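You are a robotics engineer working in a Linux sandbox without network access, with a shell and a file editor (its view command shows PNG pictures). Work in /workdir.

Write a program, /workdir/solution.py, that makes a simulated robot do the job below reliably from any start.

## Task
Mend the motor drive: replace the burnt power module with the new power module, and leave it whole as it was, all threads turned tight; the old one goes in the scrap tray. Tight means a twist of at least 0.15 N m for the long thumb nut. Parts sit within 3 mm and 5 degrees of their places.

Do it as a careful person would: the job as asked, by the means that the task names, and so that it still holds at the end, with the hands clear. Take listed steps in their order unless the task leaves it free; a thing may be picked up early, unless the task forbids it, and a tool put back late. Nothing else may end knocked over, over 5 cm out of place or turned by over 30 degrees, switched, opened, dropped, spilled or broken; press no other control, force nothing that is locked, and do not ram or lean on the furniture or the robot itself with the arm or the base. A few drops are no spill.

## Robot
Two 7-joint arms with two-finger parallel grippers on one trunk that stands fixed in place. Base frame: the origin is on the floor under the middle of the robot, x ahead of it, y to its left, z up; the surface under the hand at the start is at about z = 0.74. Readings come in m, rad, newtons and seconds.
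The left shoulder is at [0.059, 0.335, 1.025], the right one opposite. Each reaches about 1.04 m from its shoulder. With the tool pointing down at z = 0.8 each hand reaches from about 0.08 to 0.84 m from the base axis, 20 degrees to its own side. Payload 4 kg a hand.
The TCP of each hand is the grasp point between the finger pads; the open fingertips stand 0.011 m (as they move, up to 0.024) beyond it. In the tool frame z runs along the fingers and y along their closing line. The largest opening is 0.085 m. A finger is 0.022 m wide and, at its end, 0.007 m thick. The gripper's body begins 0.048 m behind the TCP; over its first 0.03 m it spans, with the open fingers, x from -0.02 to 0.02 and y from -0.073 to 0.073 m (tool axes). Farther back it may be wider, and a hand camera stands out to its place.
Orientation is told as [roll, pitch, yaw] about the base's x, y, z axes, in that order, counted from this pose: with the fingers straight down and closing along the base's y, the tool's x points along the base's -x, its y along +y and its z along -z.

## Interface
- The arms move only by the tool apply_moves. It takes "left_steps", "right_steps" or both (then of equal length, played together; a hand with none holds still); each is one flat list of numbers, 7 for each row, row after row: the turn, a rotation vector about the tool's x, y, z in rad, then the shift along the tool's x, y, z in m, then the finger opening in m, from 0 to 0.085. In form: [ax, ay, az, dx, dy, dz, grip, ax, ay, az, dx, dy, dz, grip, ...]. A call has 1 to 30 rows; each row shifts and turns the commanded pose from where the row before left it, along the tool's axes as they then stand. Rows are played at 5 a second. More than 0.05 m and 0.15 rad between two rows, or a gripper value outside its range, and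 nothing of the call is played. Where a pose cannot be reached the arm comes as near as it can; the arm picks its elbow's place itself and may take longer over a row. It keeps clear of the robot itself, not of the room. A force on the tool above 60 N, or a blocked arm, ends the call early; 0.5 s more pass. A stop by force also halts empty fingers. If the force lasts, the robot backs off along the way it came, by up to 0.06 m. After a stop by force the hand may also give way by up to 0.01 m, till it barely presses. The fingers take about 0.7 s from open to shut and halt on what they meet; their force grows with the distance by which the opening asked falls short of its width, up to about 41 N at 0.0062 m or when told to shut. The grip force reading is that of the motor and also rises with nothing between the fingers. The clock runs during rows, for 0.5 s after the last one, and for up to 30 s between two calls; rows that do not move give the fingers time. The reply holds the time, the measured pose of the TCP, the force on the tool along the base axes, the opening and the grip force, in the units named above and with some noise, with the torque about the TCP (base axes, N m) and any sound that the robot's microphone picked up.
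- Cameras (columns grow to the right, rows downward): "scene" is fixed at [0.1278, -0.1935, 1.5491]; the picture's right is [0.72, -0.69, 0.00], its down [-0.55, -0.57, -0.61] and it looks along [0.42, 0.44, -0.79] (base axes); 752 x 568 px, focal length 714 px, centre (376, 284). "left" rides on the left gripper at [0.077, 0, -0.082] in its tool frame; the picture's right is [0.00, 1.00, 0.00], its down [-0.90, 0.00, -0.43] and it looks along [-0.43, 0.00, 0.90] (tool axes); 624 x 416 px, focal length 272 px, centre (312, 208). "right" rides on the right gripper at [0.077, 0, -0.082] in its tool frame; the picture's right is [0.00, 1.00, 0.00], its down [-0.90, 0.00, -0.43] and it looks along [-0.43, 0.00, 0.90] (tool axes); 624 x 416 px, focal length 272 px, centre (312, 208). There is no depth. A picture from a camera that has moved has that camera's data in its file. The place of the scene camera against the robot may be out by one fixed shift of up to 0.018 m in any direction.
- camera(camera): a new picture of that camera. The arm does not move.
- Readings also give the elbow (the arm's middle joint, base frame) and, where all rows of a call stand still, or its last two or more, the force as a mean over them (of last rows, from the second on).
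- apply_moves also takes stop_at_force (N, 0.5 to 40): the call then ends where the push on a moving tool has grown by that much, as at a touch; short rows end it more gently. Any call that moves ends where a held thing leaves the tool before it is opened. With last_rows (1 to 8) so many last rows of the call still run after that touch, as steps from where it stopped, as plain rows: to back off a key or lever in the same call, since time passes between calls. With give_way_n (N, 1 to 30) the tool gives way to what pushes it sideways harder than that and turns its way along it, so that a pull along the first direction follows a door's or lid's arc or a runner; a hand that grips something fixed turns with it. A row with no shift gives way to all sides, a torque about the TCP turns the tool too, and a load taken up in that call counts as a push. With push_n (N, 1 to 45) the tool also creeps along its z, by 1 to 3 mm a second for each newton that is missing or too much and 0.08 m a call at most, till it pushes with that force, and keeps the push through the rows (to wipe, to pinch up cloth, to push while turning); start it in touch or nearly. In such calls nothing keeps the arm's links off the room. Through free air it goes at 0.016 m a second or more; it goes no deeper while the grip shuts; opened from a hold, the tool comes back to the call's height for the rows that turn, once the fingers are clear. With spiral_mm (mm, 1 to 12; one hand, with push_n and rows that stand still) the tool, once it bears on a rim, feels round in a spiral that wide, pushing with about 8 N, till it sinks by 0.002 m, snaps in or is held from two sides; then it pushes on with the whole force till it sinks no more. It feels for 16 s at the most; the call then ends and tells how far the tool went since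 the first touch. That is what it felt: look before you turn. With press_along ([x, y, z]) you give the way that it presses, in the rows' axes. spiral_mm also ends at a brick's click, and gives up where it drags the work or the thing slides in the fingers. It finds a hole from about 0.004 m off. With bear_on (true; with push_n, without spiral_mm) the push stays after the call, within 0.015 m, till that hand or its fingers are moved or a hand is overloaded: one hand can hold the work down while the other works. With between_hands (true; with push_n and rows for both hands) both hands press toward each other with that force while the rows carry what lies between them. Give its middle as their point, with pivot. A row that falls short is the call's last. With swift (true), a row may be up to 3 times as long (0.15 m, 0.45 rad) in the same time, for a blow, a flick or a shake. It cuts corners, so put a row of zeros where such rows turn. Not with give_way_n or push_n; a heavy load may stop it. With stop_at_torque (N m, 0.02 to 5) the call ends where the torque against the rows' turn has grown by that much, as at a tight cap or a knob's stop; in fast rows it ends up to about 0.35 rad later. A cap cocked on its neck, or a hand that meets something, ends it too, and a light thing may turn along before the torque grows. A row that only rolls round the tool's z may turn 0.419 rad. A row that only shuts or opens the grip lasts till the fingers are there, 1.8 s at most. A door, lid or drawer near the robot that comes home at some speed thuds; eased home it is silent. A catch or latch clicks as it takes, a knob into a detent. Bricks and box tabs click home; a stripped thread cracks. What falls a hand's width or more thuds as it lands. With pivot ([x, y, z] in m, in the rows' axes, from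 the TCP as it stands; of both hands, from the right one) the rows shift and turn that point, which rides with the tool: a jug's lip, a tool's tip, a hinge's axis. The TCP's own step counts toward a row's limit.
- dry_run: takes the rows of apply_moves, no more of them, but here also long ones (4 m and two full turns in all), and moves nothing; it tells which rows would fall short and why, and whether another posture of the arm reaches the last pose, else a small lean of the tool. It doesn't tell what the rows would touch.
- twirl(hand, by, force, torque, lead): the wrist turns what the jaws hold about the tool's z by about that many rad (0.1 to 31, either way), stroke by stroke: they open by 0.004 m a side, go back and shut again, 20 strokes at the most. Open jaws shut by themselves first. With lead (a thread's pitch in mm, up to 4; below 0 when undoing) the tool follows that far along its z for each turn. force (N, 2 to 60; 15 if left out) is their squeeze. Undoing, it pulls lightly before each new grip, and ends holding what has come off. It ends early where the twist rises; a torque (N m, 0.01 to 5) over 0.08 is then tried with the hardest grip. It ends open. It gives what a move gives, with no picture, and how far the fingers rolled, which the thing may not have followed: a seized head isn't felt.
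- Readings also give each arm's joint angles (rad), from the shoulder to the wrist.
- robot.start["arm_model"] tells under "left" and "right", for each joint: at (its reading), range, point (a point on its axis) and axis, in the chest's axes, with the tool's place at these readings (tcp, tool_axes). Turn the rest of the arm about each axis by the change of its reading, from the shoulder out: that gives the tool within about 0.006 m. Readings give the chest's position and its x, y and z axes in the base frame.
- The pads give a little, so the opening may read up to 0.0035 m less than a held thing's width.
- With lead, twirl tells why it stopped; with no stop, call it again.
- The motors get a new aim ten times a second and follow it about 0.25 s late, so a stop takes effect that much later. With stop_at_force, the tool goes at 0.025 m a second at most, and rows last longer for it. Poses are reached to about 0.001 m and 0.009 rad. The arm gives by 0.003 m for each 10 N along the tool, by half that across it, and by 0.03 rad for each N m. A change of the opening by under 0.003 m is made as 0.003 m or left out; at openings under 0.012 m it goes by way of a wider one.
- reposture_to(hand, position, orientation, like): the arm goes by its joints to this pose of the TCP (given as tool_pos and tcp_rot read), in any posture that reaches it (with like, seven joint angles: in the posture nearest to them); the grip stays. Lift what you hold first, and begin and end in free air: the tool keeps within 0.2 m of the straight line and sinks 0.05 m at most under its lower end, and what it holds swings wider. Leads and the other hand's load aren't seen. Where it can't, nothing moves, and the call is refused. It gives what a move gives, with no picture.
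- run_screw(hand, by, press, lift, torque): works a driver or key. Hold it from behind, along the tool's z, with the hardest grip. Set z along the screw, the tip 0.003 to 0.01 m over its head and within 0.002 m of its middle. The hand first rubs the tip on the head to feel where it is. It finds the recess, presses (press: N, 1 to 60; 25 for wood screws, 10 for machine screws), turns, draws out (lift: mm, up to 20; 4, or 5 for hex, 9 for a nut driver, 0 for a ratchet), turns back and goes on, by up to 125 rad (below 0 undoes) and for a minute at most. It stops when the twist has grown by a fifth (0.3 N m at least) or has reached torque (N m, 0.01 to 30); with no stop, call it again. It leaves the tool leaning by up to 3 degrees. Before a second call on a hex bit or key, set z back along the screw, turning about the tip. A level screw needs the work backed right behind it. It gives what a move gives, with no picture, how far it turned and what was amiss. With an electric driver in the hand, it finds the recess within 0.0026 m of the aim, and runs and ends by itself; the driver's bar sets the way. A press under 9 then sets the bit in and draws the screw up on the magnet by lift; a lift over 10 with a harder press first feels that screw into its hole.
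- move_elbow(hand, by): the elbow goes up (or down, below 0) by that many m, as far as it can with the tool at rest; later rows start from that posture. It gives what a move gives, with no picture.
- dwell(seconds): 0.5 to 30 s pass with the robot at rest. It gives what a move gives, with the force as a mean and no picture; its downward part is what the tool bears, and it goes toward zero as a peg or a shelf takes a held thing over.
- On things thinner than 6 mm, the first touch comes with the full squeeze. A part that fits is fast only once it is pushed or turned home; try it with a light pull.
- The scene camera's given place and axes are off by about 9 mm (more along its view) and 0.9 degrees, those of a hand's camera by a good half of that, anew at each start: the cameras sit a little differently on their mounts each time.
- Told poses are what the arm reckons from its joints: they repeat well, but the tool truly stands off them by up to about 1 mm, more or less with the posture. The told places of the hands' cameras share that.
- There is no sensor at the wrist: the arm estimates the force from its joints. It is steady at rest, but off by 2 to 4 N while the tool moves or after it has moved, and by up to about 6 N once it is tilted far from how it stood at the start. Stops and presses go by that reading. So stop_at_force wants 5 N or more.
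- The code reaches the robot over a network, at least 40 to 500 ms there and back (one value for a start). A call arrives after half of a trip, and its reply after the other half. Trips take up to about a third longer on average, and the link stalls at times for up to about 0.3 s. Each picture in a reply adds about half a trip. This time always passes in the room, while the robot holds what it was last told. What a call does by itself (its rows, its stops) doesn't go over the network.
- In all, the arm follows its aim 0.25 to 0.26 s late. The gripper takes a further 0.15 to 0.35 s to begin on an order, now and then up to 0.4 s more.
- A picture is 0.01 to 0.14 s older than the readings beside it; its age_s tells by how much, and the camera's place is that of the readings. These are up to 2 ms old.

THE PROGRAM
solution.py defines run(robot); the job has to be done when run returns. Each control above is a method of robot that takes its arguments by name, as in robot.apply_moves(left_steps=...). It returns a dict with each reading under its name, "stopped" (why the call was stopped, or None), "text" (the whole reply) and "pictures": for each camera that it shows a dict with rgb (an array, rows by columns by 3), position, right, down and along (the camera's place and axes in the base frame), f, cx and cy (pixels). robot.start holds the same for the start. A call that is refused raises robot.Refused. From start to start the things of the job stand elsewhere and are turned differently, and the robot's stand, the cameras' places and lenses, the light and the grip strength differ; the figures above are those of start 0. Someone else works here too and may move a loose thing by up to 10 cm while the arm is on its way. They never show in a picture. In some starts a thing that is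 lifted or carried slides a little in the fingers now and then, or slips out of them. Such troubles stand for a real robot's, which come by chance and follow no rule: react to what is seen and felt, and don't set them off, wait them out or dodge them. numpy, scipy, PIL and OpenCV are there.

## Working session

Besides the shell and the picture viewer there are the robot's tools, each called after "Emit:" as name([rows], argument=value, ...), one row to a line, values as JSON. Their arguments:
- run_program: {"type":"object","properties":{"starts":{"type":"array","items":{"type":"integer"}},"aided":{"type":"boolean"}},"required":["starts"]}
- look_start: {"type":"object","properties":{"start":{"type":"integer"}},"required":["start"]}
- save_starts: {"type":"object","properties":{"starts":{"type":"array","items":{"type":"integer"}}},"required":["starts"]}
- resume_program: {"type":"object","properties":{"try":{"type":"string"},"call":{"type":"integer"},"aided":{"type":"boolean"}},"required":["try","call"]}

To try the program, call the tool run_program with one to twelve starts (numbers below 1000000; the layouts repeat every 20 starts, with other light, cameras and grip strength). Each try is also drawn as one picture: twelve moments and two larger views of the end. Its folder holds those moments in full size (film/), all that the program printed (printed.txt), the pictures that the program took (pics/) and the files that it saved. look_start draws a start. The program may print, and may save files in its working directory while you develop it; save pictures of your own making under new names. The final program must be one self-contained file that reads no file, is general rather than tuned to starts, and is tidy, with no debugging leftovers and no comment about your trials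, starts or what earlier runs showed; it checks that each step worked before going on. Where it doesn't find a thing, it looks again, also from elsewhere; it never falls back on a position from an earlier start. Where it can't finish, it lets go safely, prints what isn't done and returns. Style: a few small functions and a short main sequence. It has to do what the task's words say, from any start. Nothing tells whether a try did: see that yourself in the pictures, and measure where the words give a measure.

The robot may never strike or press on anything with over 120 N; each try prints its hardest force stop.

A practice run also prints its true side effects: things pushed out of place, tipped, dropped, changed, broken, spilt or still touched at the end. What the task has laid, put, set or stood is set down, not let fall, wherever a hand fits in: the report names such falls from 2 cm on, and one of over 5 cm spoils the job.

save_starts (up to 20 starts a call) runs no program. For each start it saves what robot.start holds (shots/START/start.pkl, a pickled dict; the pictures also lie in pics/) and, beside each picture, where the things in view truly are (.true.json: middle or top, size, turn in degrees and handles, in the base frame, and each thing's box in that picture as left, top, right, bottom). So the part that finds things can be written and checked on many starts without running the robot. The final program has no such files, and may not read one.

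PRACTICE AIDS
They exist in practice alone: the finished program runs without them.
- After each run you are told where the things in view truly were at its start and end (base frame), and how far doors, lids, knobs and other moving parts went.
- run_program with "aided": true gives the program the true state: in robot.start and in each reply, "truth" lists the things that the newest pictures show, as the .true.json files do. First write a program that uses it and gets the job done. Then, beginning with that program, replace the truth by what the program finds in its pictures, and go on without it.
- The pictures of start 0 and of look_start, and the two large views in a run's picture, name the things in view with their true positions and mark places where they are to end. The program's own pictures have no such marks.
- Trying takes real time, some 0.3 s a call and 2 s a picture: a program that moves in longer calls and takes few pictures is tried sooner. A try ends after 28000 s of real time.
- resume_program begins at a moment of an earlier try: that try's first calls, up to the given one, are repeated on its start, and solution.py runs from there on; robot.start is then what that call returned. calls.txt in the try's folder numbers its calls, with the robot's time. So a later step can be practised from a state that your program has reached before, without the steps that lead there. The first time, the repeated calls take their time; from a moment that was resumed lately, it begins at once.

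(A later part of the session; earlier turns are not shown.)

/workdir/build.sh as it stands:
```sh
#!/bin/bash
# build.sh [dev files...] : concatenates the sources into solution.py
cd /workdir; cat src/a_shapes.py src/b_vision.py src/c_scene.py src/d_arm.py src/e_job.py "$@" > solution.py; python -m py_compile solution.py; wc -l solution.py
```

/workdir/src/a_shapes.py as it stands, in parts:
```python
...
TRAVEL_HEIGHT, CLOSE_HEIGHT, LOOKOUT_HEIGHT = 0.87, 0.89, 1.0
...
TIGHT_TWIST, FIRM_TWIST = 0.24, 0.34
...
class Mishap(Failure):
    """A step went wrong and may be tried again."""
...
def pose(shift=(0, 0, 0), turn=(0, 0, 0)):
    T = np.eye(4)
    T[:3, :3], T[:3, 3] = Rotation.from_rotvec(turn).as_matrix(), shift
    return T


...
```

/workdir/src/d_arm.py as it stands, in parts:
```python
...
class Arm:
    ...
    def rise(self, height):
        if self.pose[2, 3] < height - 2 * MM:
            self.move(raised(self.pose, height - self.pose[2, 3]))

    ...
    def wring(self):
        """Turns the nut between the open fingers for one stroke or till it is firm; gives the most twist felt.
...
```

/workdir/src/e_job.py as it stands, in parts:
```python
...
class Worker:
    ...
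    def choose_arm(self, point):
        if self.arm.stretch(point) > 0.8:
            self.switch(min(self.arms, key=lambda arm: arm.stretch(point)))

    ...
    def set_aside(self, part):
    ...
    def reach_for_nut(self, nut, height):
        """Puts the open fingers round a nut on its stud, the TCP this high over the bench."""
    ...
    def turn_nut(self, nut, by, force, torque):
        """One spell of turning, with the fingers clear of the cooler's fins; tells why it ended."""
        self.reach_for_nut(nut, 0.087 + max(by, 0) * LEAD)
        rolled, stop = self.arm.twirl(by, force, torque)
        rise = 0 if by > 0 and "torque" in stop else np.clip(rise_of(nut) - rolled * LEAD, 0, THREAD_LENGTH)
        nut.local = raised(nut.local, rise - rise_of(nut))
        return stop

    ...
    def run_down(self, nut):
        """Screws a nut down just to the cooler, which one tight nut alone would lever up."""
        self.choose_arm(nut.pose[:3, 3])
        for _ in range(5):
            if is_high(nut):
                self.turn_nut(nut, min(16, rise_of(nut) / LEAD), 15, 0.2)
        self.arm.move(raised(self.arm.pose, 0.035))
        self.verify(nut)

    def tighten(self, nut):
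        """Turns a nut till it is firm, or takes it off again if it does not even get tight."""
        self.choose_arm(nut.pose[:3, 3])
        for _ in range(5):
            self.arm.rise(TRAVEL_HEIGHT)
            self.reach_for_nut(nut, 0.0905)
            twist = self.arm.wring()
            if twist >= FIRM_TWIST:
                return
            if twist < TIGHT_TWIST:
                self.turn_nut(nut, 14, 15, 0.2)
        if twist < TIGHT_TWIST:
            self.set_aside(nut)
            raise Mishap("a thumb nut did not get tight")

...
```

```bash
cd /workdir && cat src/c_scene.py src/z_dev.py src/u_totals.py src/x_chaos.py
```

```text
# ---------------------------------------------------------------- what stands where

# How far a fit may shift and turn a thing, along and about the axes of its carrier.
RESTING = (0.005, 0.005, 0, 0, 0, 0.05)
ASKEW = (0.005, 0.005, 0.005, 0.1, 0.1, 0.1)
IN_HAND = (0.003, 0.001, 0.005, 0, 0, 0.01)
MOUNT_SLACK = (0.004, 0.004, 0.004, 0.008, 0.008, 0.008)

QUARTER_TURNS = [spin(k * np.pi / 2) for k in range(4)]
TILTS = [np.eye(4), *[turn @ pitch(0.45) @ inv(turn) for turn in QUARTER_TURNS]]
GRID_STEP = 0.01
GRID = np.stack(np.mgrid[0.1:0.85:GRID_STEP, -0.45:0.45:GRID_STEP, BENCH:BENCH + 1], -1)[:, :, 0]


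class Thing:
    """Its pose is kept relative to its carrier: a hand, another thing, or None for the bench."""

    rests, middle = [np.eye(4)], 0.0

    def __init__(self, name, shape, colour, carrier=None, seat=None):
        self.name, self.shape, self.colour = name, shape, colour
        self.carrier, self.local, self.lost = carrier, seat, carrier is None
        self.corners = np.vstack([np.zeros(3), *[prism.corners for prism in shape]])
        self.radius = norm(self.corners[:, :2], axis=1).max()

    @property
    def pose(self):
        return self.carrier.pose @ self.local if self.carrier else self.local

    @property
    def known(self):
        return not self.lost and not getattr(self.carrier, "lost", False)

    def put(self, T, carrier):
        self.local = inv(carrier.pose) @ T if carrier else T
        self.carrier, self.lost = carrier, False

    def lose(self, why):
        self.put(self.pose, None)
        self.lost = True
        return Mishap(f"the {self.name} {why}")

    def lowest(self, T):
        return mapped(T, self.corners)[:, 2].min()

    def centre(self, T):
        return mapped(T, (0, 0, self.middle))


class Part(Thing):
    """A thing to be handled.

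    core is the solid that the fingers may grip and middle the height at which they do, entry is
    how deep it sinks into its place on the drive, and rests are its other ways to lie, in degrees.
    """

    def __init__(self, name, shape, colour, core, middle, entry, rests, carrier=None, seat=None):
        super().__init__(name, shape, colour, carrier, seat)
        self.core, self.middle, self.entry = core, middle, entry
        self.rests = [pose(turn=np.radians([*turn, 0])) for turn in [(0, 0), *rests]]

    def width(self, grasp):
        return np.ptp(self.core.corners @ grasp[:3, 1])

    def frames(self):
        """Frames in its middle, as upright as can be, with y along a line that the fingers may close on."""
        x, y, z = self.pose[:3, :3].T
        lines = [y, x, z]
        if self.shape is NUT:
            flat = unit(np.cross(z, (0, 0, 1)) + 1e-6 * y)
            lines = [z, *Rotation.from_rotvec(np.outer(np.radians(range(0, 180, 30)), z)).apply(flat)]
        return [level(self.centre(self.pose), np.arctan2(-a, b)) @ pose(turn=(np.arcsin(c), 0, 0))
                for a, b, c in [*lines, *np.negative(lines)] if abs(c) < 0.6]

    def righting(self, frame):
        """The pitch of this frame that turns it towards upright, camera up; None if there is none."""
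        forward, sideways, up = (inv(frame) @ self.pose)[:3, 2]
        if abs(sideways) < 0.5 and forward < np.sin(UPRIGHT):
            return np.arctan2(-forward, up) if up > 0 else np.pi / 2

    def grasp(self, frame, lean=0.0):
        """The pose, in its own frame, of a hand that grips its core, clear of its foot and of the floor."""
        hand = inv(self.pose) @ frame @ pitch(lean)
        across = mapped(inv(hand), self.core.corners)[:, 1]
        width = np.ptp(across)
        hand = hand @ pose((0, across.min() + width / 2, finger_length(width) - 7.5 * MM))
        fingers, body = points_of([(hand_shape(width + 6 * MM), hand)]), [(self.shape, np.eye(4))]
        lift = next((z * MM for z in range(16) if not inside(fingers + (0, 0, (z - 3) * MM), body).any()), 0)
        gap = mapped(self.pose, fingers + (0, 0, lift))[:, 2].min() - self.lowest(self.pose)
        return inv(self.pose) @ raised(self.pose @ raised(hand, lift), max(0, 1.5 * MM - gap))


def ranked(entries):
    return sorted(entries, key=lambda entry: -entry[0])


def best_of(fits):
    return max(fits, key=lambda entry: entry[0], default=(0.0, None))


def distinct(poses, corners, most=14):
    """The first few of the poses that put the corners in different places."""
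    kept = []
    for T in poses:
        if len(kept) < most and all(cdist(mapped(T, corners), mapped(U, corners)).min(1).max() > 4 * MM for U in kept):
            kept.append(T)
    return kept


def has_room(hand, opening, bodies):
    """Whether a hand at this pose keeps clear of the bodies."""
    gripper = [(hand_shape(opening), hand)]
    return not (inside(points_of(bodies), [*gripper, (WRIST_AND_CAMERA, hand)]).any()
                or inside(points_of(gripper), bodies).any())


def corner_contrast(view, T):
    """How much the module's white corner outshines the face beside it."""
    corner = np.array([(27, 16, 18), (25, 16.5, 18), (27, 14, 18)]) * MM
    beside = np.array([(26, 6, 18), (21, 11, 18), (16, 16.5, 18)]) * MM
    return np.subtract(*view.sample(view.rgb[..., 0], mapped(T, [corner, beside])).mean(1))


class Scene:
    def __init__(self):
        faces = [(180, 0), (90, 0), (-90, 0), (0, 90), (0, -90)]
        self.drive = drive = Thing("motor drive", BOARD, "green")
        self.tray = Thing("scrap tray", TRAY, "red")
        module = dict(core=box(57.5, 36.3, 0, 17.8), middle=0.0114, entry=0.005, rests=faces)
        cooler = dict(core=box(53.5, 44, 0, 27), middle=0.012, entry=0.015, rests=faces[:3])
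        nut = dict(core=rod(25.2, 0, 33.8), middle=0.0281, entry=0.005, rests=[(0, 73), (0, 90), (0, 180)])
        self.new = Part("new power module", MODULE, "blue", **module)
        self.burnt = Part("burnt power module", MODULE, "brown", **module, carrier=drive, seat=SOCKET)
        self.cooler = Part("cooler", COOLER, "black", **cooler, carrier=drive, seat=COOLER_SEAT)
        self.nuts = [Part("thumb nut", NUT, "red", **nut, carrier=drive, seat=stud) for stud in STUDS]
        self.parts = [self.new, self.burnt, self.cooler, *self.nuts]
        self.things = [drive, self.tray, *self.parts]
        self.bare, self.tight = np.zeros(GRID.shape[:2], bool), False

    def around(self, thing):
        """The bodies of the other things whose places are known, but for those that it carries."""
        return [(other.shape, other.pose) for other in self.things
                if other.known and thing not in (other, other.carrier)]

    def riders(self, thing, T):
        return [(other.shape, T @ other.local) for other in self.things if other.carrier is thing]

    def is_over(self, thing, point, margin):
        return thing.known and (abs(mapped(inv(thing.pose), point)) < thing.corners.max(0) + margin)[:2].all()

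    def examine(self, thing, T, views, spread, blur):
        """Fits the thing, starting from pose T; gives a score (about 0.6 if right) and the pose."""
        axes = thing.carrier.pose if thing.carrier else np.eye(4)
        motion, support = fit([(thing.shape, T)], views, spread, self.around(thing) + self.riders(thing, T), axes, blur)
        bare = shares(views, (thing.shape, motion @ T), *{"bench", "green"} - {thing.colour})
        return support * (1 - sum(bare) ** 2), motion @ T

    def identify(self, thing, T, views, spread, blur):
        """The same, where the thing also has to be told from others by its colour and place."""
        score, T = self.examine(thing, T, views, spread, blur)
        taken = any(shape is thing.shape and norm(thing.centre(T) - thing.centre(place)) < 0.015
                    for shape, place in self.around(thing))
        points = points_of([(thing.shape, T)])
        sunk = np.mean(inside(points, self.around(thing), 3 * MM) | (points[:, 2] < BENCH - 3 * MM))
        coloured = shares(views, (thing.shape, T), thing.colour)[0]
        return score * min(1, coloured / 0.2) * (not taken) / (1 + 10 * sunk), T

    def refit(self, thing, view, spread):
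        """Updates the pose of a thing, and tells whether it is about where it was."""
        fits = [self.examine(thing, thing.pose, [view], spread, blur) for blur in (2, 6)]
        if distance(fits[1][1], thing.pose) > 2 * MM:
            fits.append(self.examine(thing, fits[1][1], [view], spread, 6))
        score, T = best_of(fits)
        seen = score > (FAIR_SCORE if distance(T, thing.pose) < 3 * MM else GOOD_SCORE)
        if seen:
            thing.put(T, thing.carrier)
        return seen

    def follow(self, thing, view):
        """The same for a thing that is not in the hand; it is a mishap if the thing has gone."""
        if not self.refit(thing, view, RESTING):
            raise thing.lose("is not where it was")
        if thing is self.new and not thing.carrier and tilt(thing.pose) < UPRIGHT:
            if corner_contrast(view, thing.pose @ spin(np.pi)) > corner_contrast(view, thing.pose) + 30:
                thing.local = thing.local @ spin(np.pi)
                raise Mishap(f"the {thing.name} lies the other way round")

    def seat_score(self, part, seat, views):
        """How well the views agree with the part sitting in this place on the drive."""
        score, T = self.identify(part, self.drive.pose @ seat, views, RESTING, 2)
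        return score * (distance(T, self.drive.pose @ seat) < 3 * MM)

    def seats(self, part):
        places = [(MODULE, SOCKET), (COOLER, COOLER_SEAT),
                  *[(NUT, raised(stud, rise)) for stud in STUDS for rise in np.linspace(0, THREAD_LENGTH, 3)]]
        return [seat for shape, seat in places if shape is part.shape and self.drive.known]

    def guesses(self, thing, views, spread):
        """Rough poses of the thing, on the bench or askew on the drive, that explain blobs in the views."""
        def agreement(T):
            return sum(max([0, *[overlap(hull(view.pixels(mapped(T, corners))), blob) for blob in patches]])
                       for view, patches in seen)

        alike = [(other.shape, other.pose) for other in self.things if other.known and other.colour == thing.colour]
        seen = [(view, list(blobs(view, thing.colour, alike))) for view in views]
        corners = np.vstack([thing.corners, *[points_of([body])[::9] for body in self.riders(thing, np.eye(4))]])
        tilts, floors = (TILTS, FLOORS) if spread is ASKEW else (TILTS[:1], FLOORS[:1])
        found = []
        for view, patches in seen:
            for blob, floor in product(patches, floors):
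                point = view.point_at(centroid(blob), floor + 0.01)
                near = norm((point - view.hand[1][:3, 3])[:2]) < 0.25
                if near and self.is_over(self.drive, point, 0.03 if spread is ASKEW else -0.01) == (spread is ASKEW):
                    tries = [pose_in_blob(view, corners, spin(yaw) @ lean @ rest, floor, blob)
                             for lean, rest, yaw in product(tilts, thing.rests, np.radians(range(0, 360, 15)))]
                    found += [(agreement(T), T) for share, T in ranked(tries)[:30] if share > 0.5]
        return distinct([T for _, T in ranked(found)], thing.corners)

    def vary(self, thing, T, views, spread, turns):
        """The best fit after one of these turns about the thing's centre."""
        about = pose(thing.centre(T))
        fits = [self.identify(thing, about @ turn @ inv(about) @ T, views, spread, 6) for turn in turns]
        before = T if thing.local is None else thing.pose
        return max(fits, key=lambda entry: entry[0] + 0.01 * entry[1][:2, 0] @ before[:2, 0])

    def matches(self, thing, views):
        """Scores and poses for the thing at rest on the bench and, held to be less likely, lying askew."""
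        fits = [self.identify(thing, T, views, RESTING, 10) for T in self.guesses(thing, views, RESTING)]
        if fits:
            yield self.vary(thing, best_of(fits)[1], views, RESTING, QUARTER_TURNS)
        if isinstance(thing, Part) and len(views) > 1:
            fits += [self.identify(thing, T, views, ASKEW, 10) for T in self.guesses(thing, views, ASKEW)]
            for score, T in ranked(fits)[:2]:
                for turns in (TILTS, QUARTER_TURNS, TILTS):
                    score, T = self.vary(thing, T, views, ASKEW, turns)
                yield 0.9 * score, T

    def search(self, thing, views):
        """Looks for a lost thing all over the views, and tells whether it was found."""
        score, T = best_of(self.matches(thing, views))
        seated, seat = best_of((self.seat_score(thing, seat, views), seat) for seat in self.seats(thing))
        if seated > max(GOOD_SCORE, score - 0.05):
            thing.put(self.drive.pose @ seat, self.drive)
        elif score > GOOD_SCORE:
            scrapped = thing is self.burnt and self.is_over(self.tray, thing.centre(T), -0.02)
            thing.put(T, self.tray if scrapped else None)
        return thing.known

    def free_spots(self, part, handy):
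        """Places with bare bench round them, best first: roomy, handy and near the drive."""
        free = np.uint8(self.bare)
        for body in self.around(part):
            cells = (points_of([body])[:, :2] - GRID[0, 0, :2]) / GRID_STEP
            cv2.fillConvexPoly(free, np.int32(hull(cells[:, ::-1]).round()), 0)
        room = distance_transform_edt(np.pad(free, 1))[1:-1, 1:-1] * GRID_STEP - part.radius
        merit = np.minimum(room, 0.06) + 0.02 * handy - 0.03 * norm(GRID - self.drive.pose[:3, 3], axis=2)
        roomy = (room > 0.015) & (GRID[..., 0] > 0.28)
        return GRID[roomy][np.argsort(-merit[roomy])][::5]

    def skyline(self, part, goal):
        """The height of the tallest thing beside the part's way to the goal."""
        points = points_of(self.around(part))
        way = np.linspace(part.pose[:2, 3], goal[:2, 3], 30)
        return points[cdist(points[:, :2], way).min(1) < part.radius + 0.02, 2].max(initial=BENCH)




# ======== development hooks ========
import pickle, time, traceback
np.set_printoptions(precision=1, suppress=True, linewidth=200)
DEV = dict(n=0, truth=[], clock=0, log=[], pic=None, depth=0)
NAMES = {'motor drive': 'motor drive base', 'cooler': 'module cooler', 'thumb nut': 'long thumb nut'}
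DEVFILE = []
def say(*a):
    if not DEVFILE: DEVFILE.append(open('dev.txt', 'w'))
    _print(f"[{DEV['n']:3d} {DEV['clock']:6.1f}]", *a, file=DEVFILE[0], flush=True)
_print = print
def print(*a): say('PRINT', *a); _print(f"[{DEV['n']}]", *a)
def truth_line():
    return ' | '.join(f"{t['name'][:8]} {t['centre']} y{t['yaw']:.0f} t{t['tilt']}" for t in DEV['truth'] if t['name'] in
                      ('motor drive base', 'module cooler', 'long thumb nut', 'new power module', 'burnt power module', 'scrap tray'))
def versus(thing, T):
    mid = mapped(T, [0, 0, {'motor drive': .024, 'cooler': .014, 'thumb nut': .017, 'scrap tray': .014}.get(thing.name, .0095)])
    ts = [t for t in DEV['truth'] if t['name'] == NAMES.get(thing.name, thing.name)]
    if not ts: return f'at {mid * 1e3} tilt {np.degrees(tilt(T)):.1f}'
    t = min(ts, key=lambda t: norm(mid - t['centre']))
    yaw = '' if thing.shape is NUT else f" yaw {np.degrees(wrap(heading(T) - np.radians(t['yaw']))):.1f}({t['yaw']:.0f})"
    return f"err {(mid - t['centre']) * 1e3}{yaw} tilt {np.degrees(tilt(T)):.1f}/{t['tilt']}"
class Proxy:
    def __init__(s, robot): s.r, s.start, s.Refused = robot, robot.start, robot.Refused; DEV['truth'] = robot.start.get('truth', [])
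    def __getattr__(s, name):
        def call(**kw):
            r = getattr(s.r, name)(**kw); DEV['n'] += 1; DEV['clock'] = r.get('clock', DEV['clock'])
            if name == 'camera': DEV['truth'] = r.get('truth', []); DEV['pic'] = DEV['n']
            else:
                side = kw.get('hand') or ('left' if 'left_steps' in kw else 'right')
                extra = [l for l in r['text'].split('\n') if l and not l.startswith(('left_', 'right_', 'clock', 'chest', 'right joints', 'left joints', 'stopped in row', 'stopped: '))]
                if len(kw.get(side + '_steps', [])) == 7 and abs(kw[side + '_steps'][2]) == 0.07: say('     push', r[side + '_tool_pos'][2], r[side + '_tcp_rot'][2], 'Tz', r[side + '_torque'][2], 'Fz', r[side + '_wrist_force'][2], 'w', r[side + '_width'], r[side + '_gripper_force'], r['stopped'] or '', *extra)
                elif name != 'apply_moves' or r['stopped'] or extra:
                    say('  ', name, side, {k: round(float(v), 2) for k, v in kw.items() if k in ('by', 'force', 'torque')} or '', r[side + '_tool_pos'], r[side + '_tcp_rot'], 'F', r[side + '_wrist_force'],
                        'w', r[side + '_width'], 'q', np.array(r[side + '_joint angles']), (r['stopped'] or '').replace('the force on the tool changed by', 'force')[:110], ' / '.join(extra)[:200])
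            return r
        return call
def _hook(cls, name):
    def deco(f):
        old = getattr(cls, name)
        setattr(cls, name, lambda self, *a, **k: f(old, self, *a, **k))
    return deco
@_hook(Scene, 'examine')
def _(old, self, *a, **k):
    r = old(self, *a, **k); DEV['best'] = max(DEV.get('best', 0), r[0]); return r
@_hook(Scene, 'identify')
def _(old, self, *a, **k):
    r = old(self, *a, **k); DEV['score'] = r[0]; DEV['ident'] = max(DEV.get('ident', 0), r[0]); return r
def _state(scene):
    return [(t.name, t.local if t.local is None else t.local.copy(), t.lost, getattr(t.carrier, 'name', getattr(t.carrier, 'side', None))) for t in scene.things]
@_hook(Scene, 'refit')
def _(old, self, thing, view, *a, **k):
    DEV['log'].append(dict(kind='follow', n=DEV['pic'], i=self.things.index(thing), state=_state(self), args=a, mount=view.mount.copy(), told=view.told, hand=view.hand[1], width=DEV.get('width'), truth=DEV['truth']))
    DEV['best'] = 0
    if not old(self, thing, view, *a, **k):
        say(f"     follow {thing.name} FAILED {DEV['best']:.2f}", truth_line()); return False
    held = f' held {thing.local[:3, 3] * 1e3} lean {np.degrees(np.arcsin(thing.local[0, 2])):.1f}' if isinstance(thing.carrier, Arm) else ''
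    say(f"     follow {thing.name} {DEV['best']:.2f} {versus(thing, thing.pose)}{held}"); return True
@_hook(Scene, 'search')
def _(old, self, thing, views, *a, **k):
    view = views[-1]
    DEV['log'].append(dict(kind='search', n=DEV['pic'], views=[v.meta for v in views], bare=self.bare.copy(), i=self.things.index(thing), state=_state(self), args=(), mount=view.mount.copy(), told=view.told, hand=view.hand[1], width=DEV.get('width'), truth=DEV['truth']))
    DEV['ident'] = 0; t = time.process_time(); r = old(self, thing, views, *a, **k)
    say(f"     search {thing.name} {r} {DEV['ident']:.2f} {time.process_time() - t:.1f}s", versus(thing, thing.pose) if r else truth_line()); return r
@_hook(Scene, 'seat_score')
def _(old, self, part, seat, views):
    view = views[-1]
    DEV['log'].append(dict(kind='seat', n=DEV['pic'], i=self.things.index(part), state=_state(self), args=(seat,), mount=view.mount.copy(), told=view.told, hand=view.hand[1], width=DEV.get('width'), truth=DEV['truth']))
    r = old(self, part, seat, views); say(f"     seat {part.name} {r:.2f} ({DEV['score']:.2f})", versus(part, self.drive.pose @ seat)); return r
@_hook(Arm, 'view')
def _(old, self, *a):
    DEV['width'] = self.width; v = old(self, *a); v.meta = dict(n=DEV['pic'], hand=v.hand[1], width=self.width, mount=v.mount.copy()); return v
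for _name in ('set_aside', 'install', 'run_down', 'tighten', 'recover', 'stand_up'):
    if hasattr(Worker, _name):
        @_hook(Worker, _name)
        def _(old, self, *a, _name=_name, **k):
            say('STEP', _name, [x.name for x in a if hasattr(x, 'name')]); r = old(self, *a, **k)
            say('done', truth_line()); return r
@_hook(Arm, 'wring')
def _(old, self, *a):
    r = old(self, *a); say('     TWIST', r); return r
@_hook(Worker, 'calibrate')
def _(old, self, arm):
    old(self, arm); say('     mount', arm.mount[:3, 3] * 1e3, np.degrees(turn_of(arm.mount)))
_run = run
def run(robot):
    try: _run(Proxy(robot))
    except Exception: print(traceback.format_exc())
    finally: say('END cpu', time.process_time()); pickle.dump(DEV['log'], open('log.pkl', 'wb'))

# ======== true nut angles (dev) ========
TOT = {}
def truth_nuts():
    d = [x for x in DEV['truth'] if x['name'] == 'motor drive base'][0]; ax = np.array([np.cos(np.radians(d['yaw'])), np.sin(np.radians(d['yaw'])), 0]); out = {}
    for x in DEV['truth']:
        if x['name'] == 'long thumb nut' and abs(norm((np.array(x['centre']) - d['centre'])[:2]) - .044) < .004:
            out[int((np.array(x['centre']) - d['centre']) @ ax > 0)] = int((d['yaw'] - x['yaw']) % 360)
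    return out, [(x['foot_top_z'], x['tilt']) for x in DEV['truth'] if x['name'] == 'module cooler'], d['yaw']
def totals(arm, what, k=None, rolled=0.0):
    arm.view(); rel, cooler, yaw = truth_nuts()
    for j in rel:
        if j in TOT:
            y0, t = TOT[j]; t += np.degrees(rolled) * (j == k); t += (rel[j] - y0 - t + 180) % 360 - 180; TOT[j] = (y0, t)
    say('TOTAL', what, k, {j: round(t) for j, (_, t) in sorted(TOT.items())}, cooler, yaw)
@_hook(Worker, 'place')
def _(old, self, part, target, seat):
    old(self, part, target, seat)
    if part.shape is NUT and target is self.scene.drive:
        self.arm.view(); k = int(seat[0, 3] > 0); TOT[k] = (truth_nuts()[0].get(k, 0), 0.0)
@_hook(Arm, 'twirl')
def _(old, self, by, *a):
    r = old(self, by, *a)
    if by > 0: totals(self, f'twirl {by:.1f} {r[0]:.1f} {r[1][:12]}', DEV['k'], r[0])
    return r
@_hook(Worker, 'reach_for_nut')
def _(old, self, nut, *a):
    DEV['k'] = int(nut.local[0, 3] > 0); old(self, nut, *a)
@_hook(Arm, 'wring')
def _(old, self):
    r = old(self); totals(self, f'wring {r:.2f}', DEV['k']); return r
def stroke(w, nut, s, n=20):
    arm = w.arm; arm.rise(TRAVEL_HEIGHT); w.reach_for_nut(nut, 0.0905); opening = arm.opening
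    idle = np.mean([arm.roll(-s * .0701) for _ in range(10)]); arm.jaws(0); out = []
    for _ in range(n): out.append(f'{arm.roll(s * .0701, push_n=8) - idle:.2f}({arm.width * 1e3 - 20:.1f})')
    arm.jaws(opening); totals(arm, ('up ' if s > 0 else 'undo ') + ' '.join(out), DEV['k'])
_work = work
def work(w):
    _work(w); a, b = w.scene.nuts; p = w.scene.drive.pose[:2, 3]; at = lambda x, y: norm(p - (x, y)) < 0.02
    if not w.scene.tight: return
    if at(.501, .121) or at(.586, -.013):
        for nut in (b, a, b, a, b): stroke(w, nut, 1)
    elif at(.458, .035):
        stroke(w, a, -1); w.turn_nut(a, -6, 20, .6); stroke(w, b, -1)
    elif at(.399, .015) or at(.61, -.017):
        stroke(w, b, -1, 16)

# ======== forced drops (dev) ========
MOST_STEPS = 80
CH = dict(rng=None, cooler=3, power=2, thumb=1)
_carry = Worker.carry
def carry(self, part, goal):
    if CH['rng'] is None: CH['rng'] = np.random.default_rng(int(self.arm.robot.start['pictures']['left']['rgb'].sum()) % 100000)
    rng, arm, drive = CH['rng'], self.arm, self.scene.drive.pose
    kind = [k for k in CH if k in part.name][0]
    near = min(distance(goal, drive), distance(part.pose, drive)) < 0.07
    if CH[kind] and near and rng.random() < dict(cooler=0.75, power=0.5, thumb=0.25)[kind] and max(tilt(arm.pose), tilt(goal @ inv(part.local))) < UPRIGHT:
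        CH[kind] -= 1
        share = rng.random() ** 1.2 * (0.5 if kind == 'cooler' else 0.35)
        if distance(goal, drive) < distance(part.pose, drive): share = 1 - share
        mid = part.pose.copy(); mid[:3, 3] = goal[:3, 3]; mid[:2, 3] = part.pose[:2, 3] * (1 - share) + goal[:2, 3] * share
        floor = max(self.scene.skyline(part, goal), part.lowest(goal) + part.entry)
        mid = raised(mid, floor - part.entry - part.lowest(mid))
        full = arm.path(goal @ inv(part.local), 0.002); hand = full[int(share * (len(full) - 1))]
        if tilt(hand) < UPRIGHT: mid[:3, :3] = (hand @ part.local)[:3, :3]
        _carry(self, part, mid)
        say('DROP', part.name, f'share {share:.2f}', 'rel', (inv(drive) @ part.pose)[:3, 3] * 1e3)
        arm.load = None; arm.jaws(arm.width + 0.012); raise part.lose('was dropped on purpose')
    _carry(self, part, goal)
Worker.carry = carry
```

```bash
cd /workdir && for r in runs/023_start*; do echo "== $r"; grep TOTAL $r/dev.txt | grep -v "up \|undo " | sed -e 's/^\[[^]]*\] TOTAL//' -e 's/\[(.*//' | tr '\n' ';' | cut -c1-700; echo; done
```

```text
== runs/023_start72
 twirl 16.0 14.7  0 {0: 841} ; twirl 16.0 15.7  0 {0: 1741} ; twirl 7.3 7.3  0 {0: 2161} ; twirl 16.0 14.8  1 {0: 2161, 1: 854} ; twirl 16.0 15.7  1 {0: 2161, 1: 1753} ; twirl 7.2 7.2  1 {0: 2161, 1: 2164} ; wring 0.27 0 {0: 2208, 1: 2164} ; wring 0.39 0 {0: 2220, 1: 2164} ; wring 0.36 1 {0: 2220, 1: 2196} ; wring 0.34 0 {0: 2221, 1: 2196} ;

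== runs/023_start73
 twirl 16.0 15.0  0 {0: 859} ; twirl 16.0 15.7  0 {0: 1760} ; twirl 7.0 7.0  0 {0: 2160} ; twirl 16.0 16.0  1 {0: 2159, 1: 916} ; twirl 16.0 13.6  1 {0: 2159, 1: 1695} ; twirl 8.1 8.1  1 {0: 2159, 1: 2157} ; wring 0.29 0 {0: 2206, 1: 2157} ; wring 0.35 0 {0: 2218, 1: 2157} ; wring 0.44 1 {0: 2217, 1: 2211} ; wring 0.41 0 {0: 2219, 1: 2211} ;

== runs/023_start74
 twirl 16.0 15.7  1 {1: 898} ; twirl 16.0 15.5  1 {1: 1789} ; twirl 6.5 6.5  1 {1: 2160} ; twirl 16.0 15.7  0 {0: 912, 1: 2160} ; twirl 16.0 15.7  0 {0: 1811, 1: 2159} ; twirl 6.3 6.3  0 {0: 2172, 1: 2160} ; wring 0.24 1 {0: 2172, 1: 2205} ; wring 0.34 1 {0: 2172, 1: 2207} ; wring 0.43 0 {0: 2202, 1: 2207} ; wring 0.39 1 {0: 2202, 1: 2209} ;

== runs/023_start75
 twirl 16.0 16.0  0 {0: 918} ; twirl 16.0 13.6  0 {0: 1702} ; twirl 8.1 8.1  0 {0: 2166} ; twirl 16.0 16.0  1 {0: 2166, 1: 914} ; twirl 16.0 13.8  1 {0: 2166, 1: 1704} ; twirl 7.9 7.9  1 {0: 2166, 1: 2158} ; wring 0.35 0 {0: 2221, 1: 2158} ; wring 0.32 1 {0: 2221, 1: 2204} ; wring 0.37 1 {0: 2221, 1: 2216} ; wring 0.42 0 {0: 2222, 1: 2216} ;

== runs/023_start76
 twirl 16.0 16.0  0 {0: 916} ; twirl 16.0 14.3  0 {0: 1735} ; twirl 7.4 7.4  0 {0: 2156} ; twirl 16.0 14.8  1 {0: 2156, 1: 852} ; twirl 16.0 12.4  1 {0: 2156, 1: 1563} ; twirl 10.5 10.5  1 {0: 2156, 1: 2164} ; wring 0.41 0 {0: 2213, 1: 2164} ; wring 0.32 1 {0: 2213, 1: 2217} ; wring 0.41 1 {0: 2213, 1: 2219} ; wring 0.39 0 {0: 2216, 1: 2219} ;

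== runs/023_start77
 twirl 16.0 14.7  0 {0: 839} ; twirl 16.0 15.7  0 {0: 1739} ; twirl 7.3 7.3  0 {0: 2160} ; twirl 16.0 14.8  1 {0: 2160, 1: 854} ; twirl 16.0 12.6  1 {0: 2160, 1: 1584} ; twirl 10.3 10.3  1 {0: 2160, 1: 2175} ; wring 0.35 0 {0: 2222, 1: 2174} ; wring 0.34 1 {0: 2222, 1: 2215} ; wring 0.37 0 {0: 2223, 1: 2215} ;

== runs/023_start78
 twirl 16.0 16.0  0 {0: 920} ; twirl 16.0 13.1  0 {0: 1683} ; twirl 8.6 8.6  0 {0: 2176} ; twirl 16.0 16.0  1 {0: 2175, 1: 907} ; twirl 16.0 13.4  1 {0: 2175, 1: 1677} ; twirl 8.3 8.3  1 {0: 2175, 1: 2150} ; wring 0.32 0 {0: 2222, 1: 2150} ; wring 0.37 0 {0: 2228, 1: 2151} ; wring 0.36 1 {0: 2228, 1: 2212} ; wring 0.37 0 {0: 2229, 1: 2212} ;

== runs/023_start79
 twirl 16.0 16.0  1 {1: 917} ; twirl 16.0 13.4  1 {1: 1687} ; twirl 8.3 8.3  1 {1: 2160} ; twirl 16.0 16.0  0 {0: 916, 1: 2160} ; twirl 16.0 16.0  0 {0: 1834, 1: 2160} ; twirl 5.7 5.7  0 {0: 2160, 1: 2160} ; wring 0.38 1 {0: 2160, 1: 2204} ; wring 0.35 0 {0: 2203, 1: 2204} ; wring 0.37 1 {0: 2203, 1: 2223} ;

== runs/023_start81
 twirl 16.0 14.1  1 {1: 823} ; twirl 16.0 14.3  1 {1: 1641} ; twirl 9.3 9.3  1 {1: 2172} ; twirl 16.0 15.7  0 {0: 901, 1: 2173} ; twirl 16.0 12.6  0 {0: 1621, 1: 2172} ; twirl 9.4 9.4  0 {0: 2160, 1: 2172} ; wring 0.35 1 {0: 2160, 1: 2222} ; wring 0.35 0 {0: 2205, 1: 2222} ; wring 0.40 1 {0: 2205, 1: 2229} ;

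== runs/023_start85
 twirl 16.0 14.3  0 {0: 820} ; twirl 16.0 15.5  0 {0: 1711} ; twirl 7.9 7.9  0 {0: 2161} ; twirl 16.0 16.0  1 {0: 2161, 1: 916} ; twirl 16.0 16.0  1 {0: 2161, 1: 1834} ; twirl 5.7 5.7  1 {0: 2161, 1: 2160} ; wring 0.34 0 {0: 2205, 1: 2160} ; wring 0.35 1 {0: 2205, 1: 2205} ; wring 0.35 0 {0: 2210, 1: 2205} ;

== runs/023_start89
 twirl 16.0 16.0  0 {0: 916} ; twirl 16.0 13.6  0 {0: 1696} ; twirl 8.1 8.1  0 {0: 2159} ; twirl 16.0 16.0  1 {0: 2159, 1: 916} ; twirl 16.0 16.0  1 {0: 2159, 1: 1833} ; twirl 5.7 5.7  1 {0: 2159, 1: 2159} ; wring 0.15 0 {0: 2207, 1: 2159} ; twirl 14.0 2.0 the twist at 0 {0: 2312, 1: 2159} ; wring 0.35 0 {0: 2312, 1: 2159} ; wring 0.37 1 {0: 2312, 1: 2166} ; wring 0.37 0 {0: 2312, 1: 2166} ;

== runs/023_start91
 twirl 16.0 16.0  1 {1: 920} ; twirl 16.0 13.6  1 {1: 1701} ; twirl 8.1 8.1  1 {1: 2167} ; twirl 16.0 15.4  0 {0: 881, 1: 2167} ; twirl 16.0 15.7  0 {0: 1782, 1: 2167} ; twirl 6.6 6.6  0 {0: 2161, 1: 2167} ; wring 0.35 1 {0: 2161, 1: 2219} ; wring 0.39 0 {0: 2201, 1: 2219} ; wring 0.45 1 {0: 2201, 1: 2226} ;
```

```bash
cd /workdir && export OMP_NUM_THREADS=1 && cp -r src tmp/src_023 && python - <<'E'
import re
p='src/e_job.py'; s=open(p).read()
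old=s[s.index('        self.choose_arm(nut.pose[:3, 3])\n        for _ in range(5):\n            self.arm.rise(TRAVEL_HEIGHT)'):s.index('            self.set_aside(nut)\n            raise Mishap("a thumb nut did not get tight")')]
new='''        self.choose_arm(nut.pose[:3, 3])
        twists = []
        while len(twists) < 6:
            self.arm.rise(TRAVEL_HEIGHT)
            self.reach_for_nut(nut, 0.0905)
            twists.append(self.arm.wring())
            if twists[-1] >= FIRM_TWIST:
                return
            if len(twists) > 1 and max(twists[-2:]) < TIGHT_TWIST:
                self.turn_nut(nut, 14, 15, 0.2)
        if twists[-1] < TIGHT_TWIST:
'''
s=s.replace(old,new); open(p,'w').write(s)
E
sed -n '/def tighten/,/def finish/p' src/e_job.py; ./build.sh src/z_dev.py && (time M=mockA timeout 550 python dev/mock.py 3 2>&1 | tail -8)
```

```text
    def tighten(self, nut):
        """Turns a nut till it is firm, or takes it off again if it does not even get tight."""
        self.choose_arm(nut.pose[:3, 3])
        twists = []
        while len(twists) < 6:
            self.arm.rise(TRAVEL_HEIGHT)
            self.reach_for_nut(nut, 0.0905)
            twists.append(self.arm.wring())
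            if twists[-1] >= FIRM_TWIST:
                return
            if len(twists) > 1 and max(twists[-2:]) < TIGHT_TWIST:
                self.turn_nut(nut, 14, 15, 0.2)
        if twists[-1] < TIGHT_TWIST:
            self.set_aside(nut)
            raise Mishap("a thumb nut did not get tight")

    def finish(self):
1264 solution.py
motor dr [0.478, 0.075, 0.764] y-62 t0 | scrap tr [0.602, 0.302, 0.742] y-112 t0 | new powe [0.478, 0.075, 0.764] y-62 t0 | burnt po [0.604, 0.301, 0.753] y-22 t0 | module c [0.478, 0.075, 0.787] y-62 t0 | long thu [0.457, 0.114, 0.796] y-8 t0 | long thu [0.499, 0.036, 0.796] y-121 t0 [np.float64(39.0), np.float64(39.0)]
real	1m30.241s
user	1m29.705s
sys	0m0.598s
```

```bash
cd /workdir && ./build.sh && awk 'length>120' solution.py | wc -l && grep -n "truth\|DEV\|open(" solution.py; cp solution.py tmp/solution_024.py
```

```text
1174 solution.py
0
```

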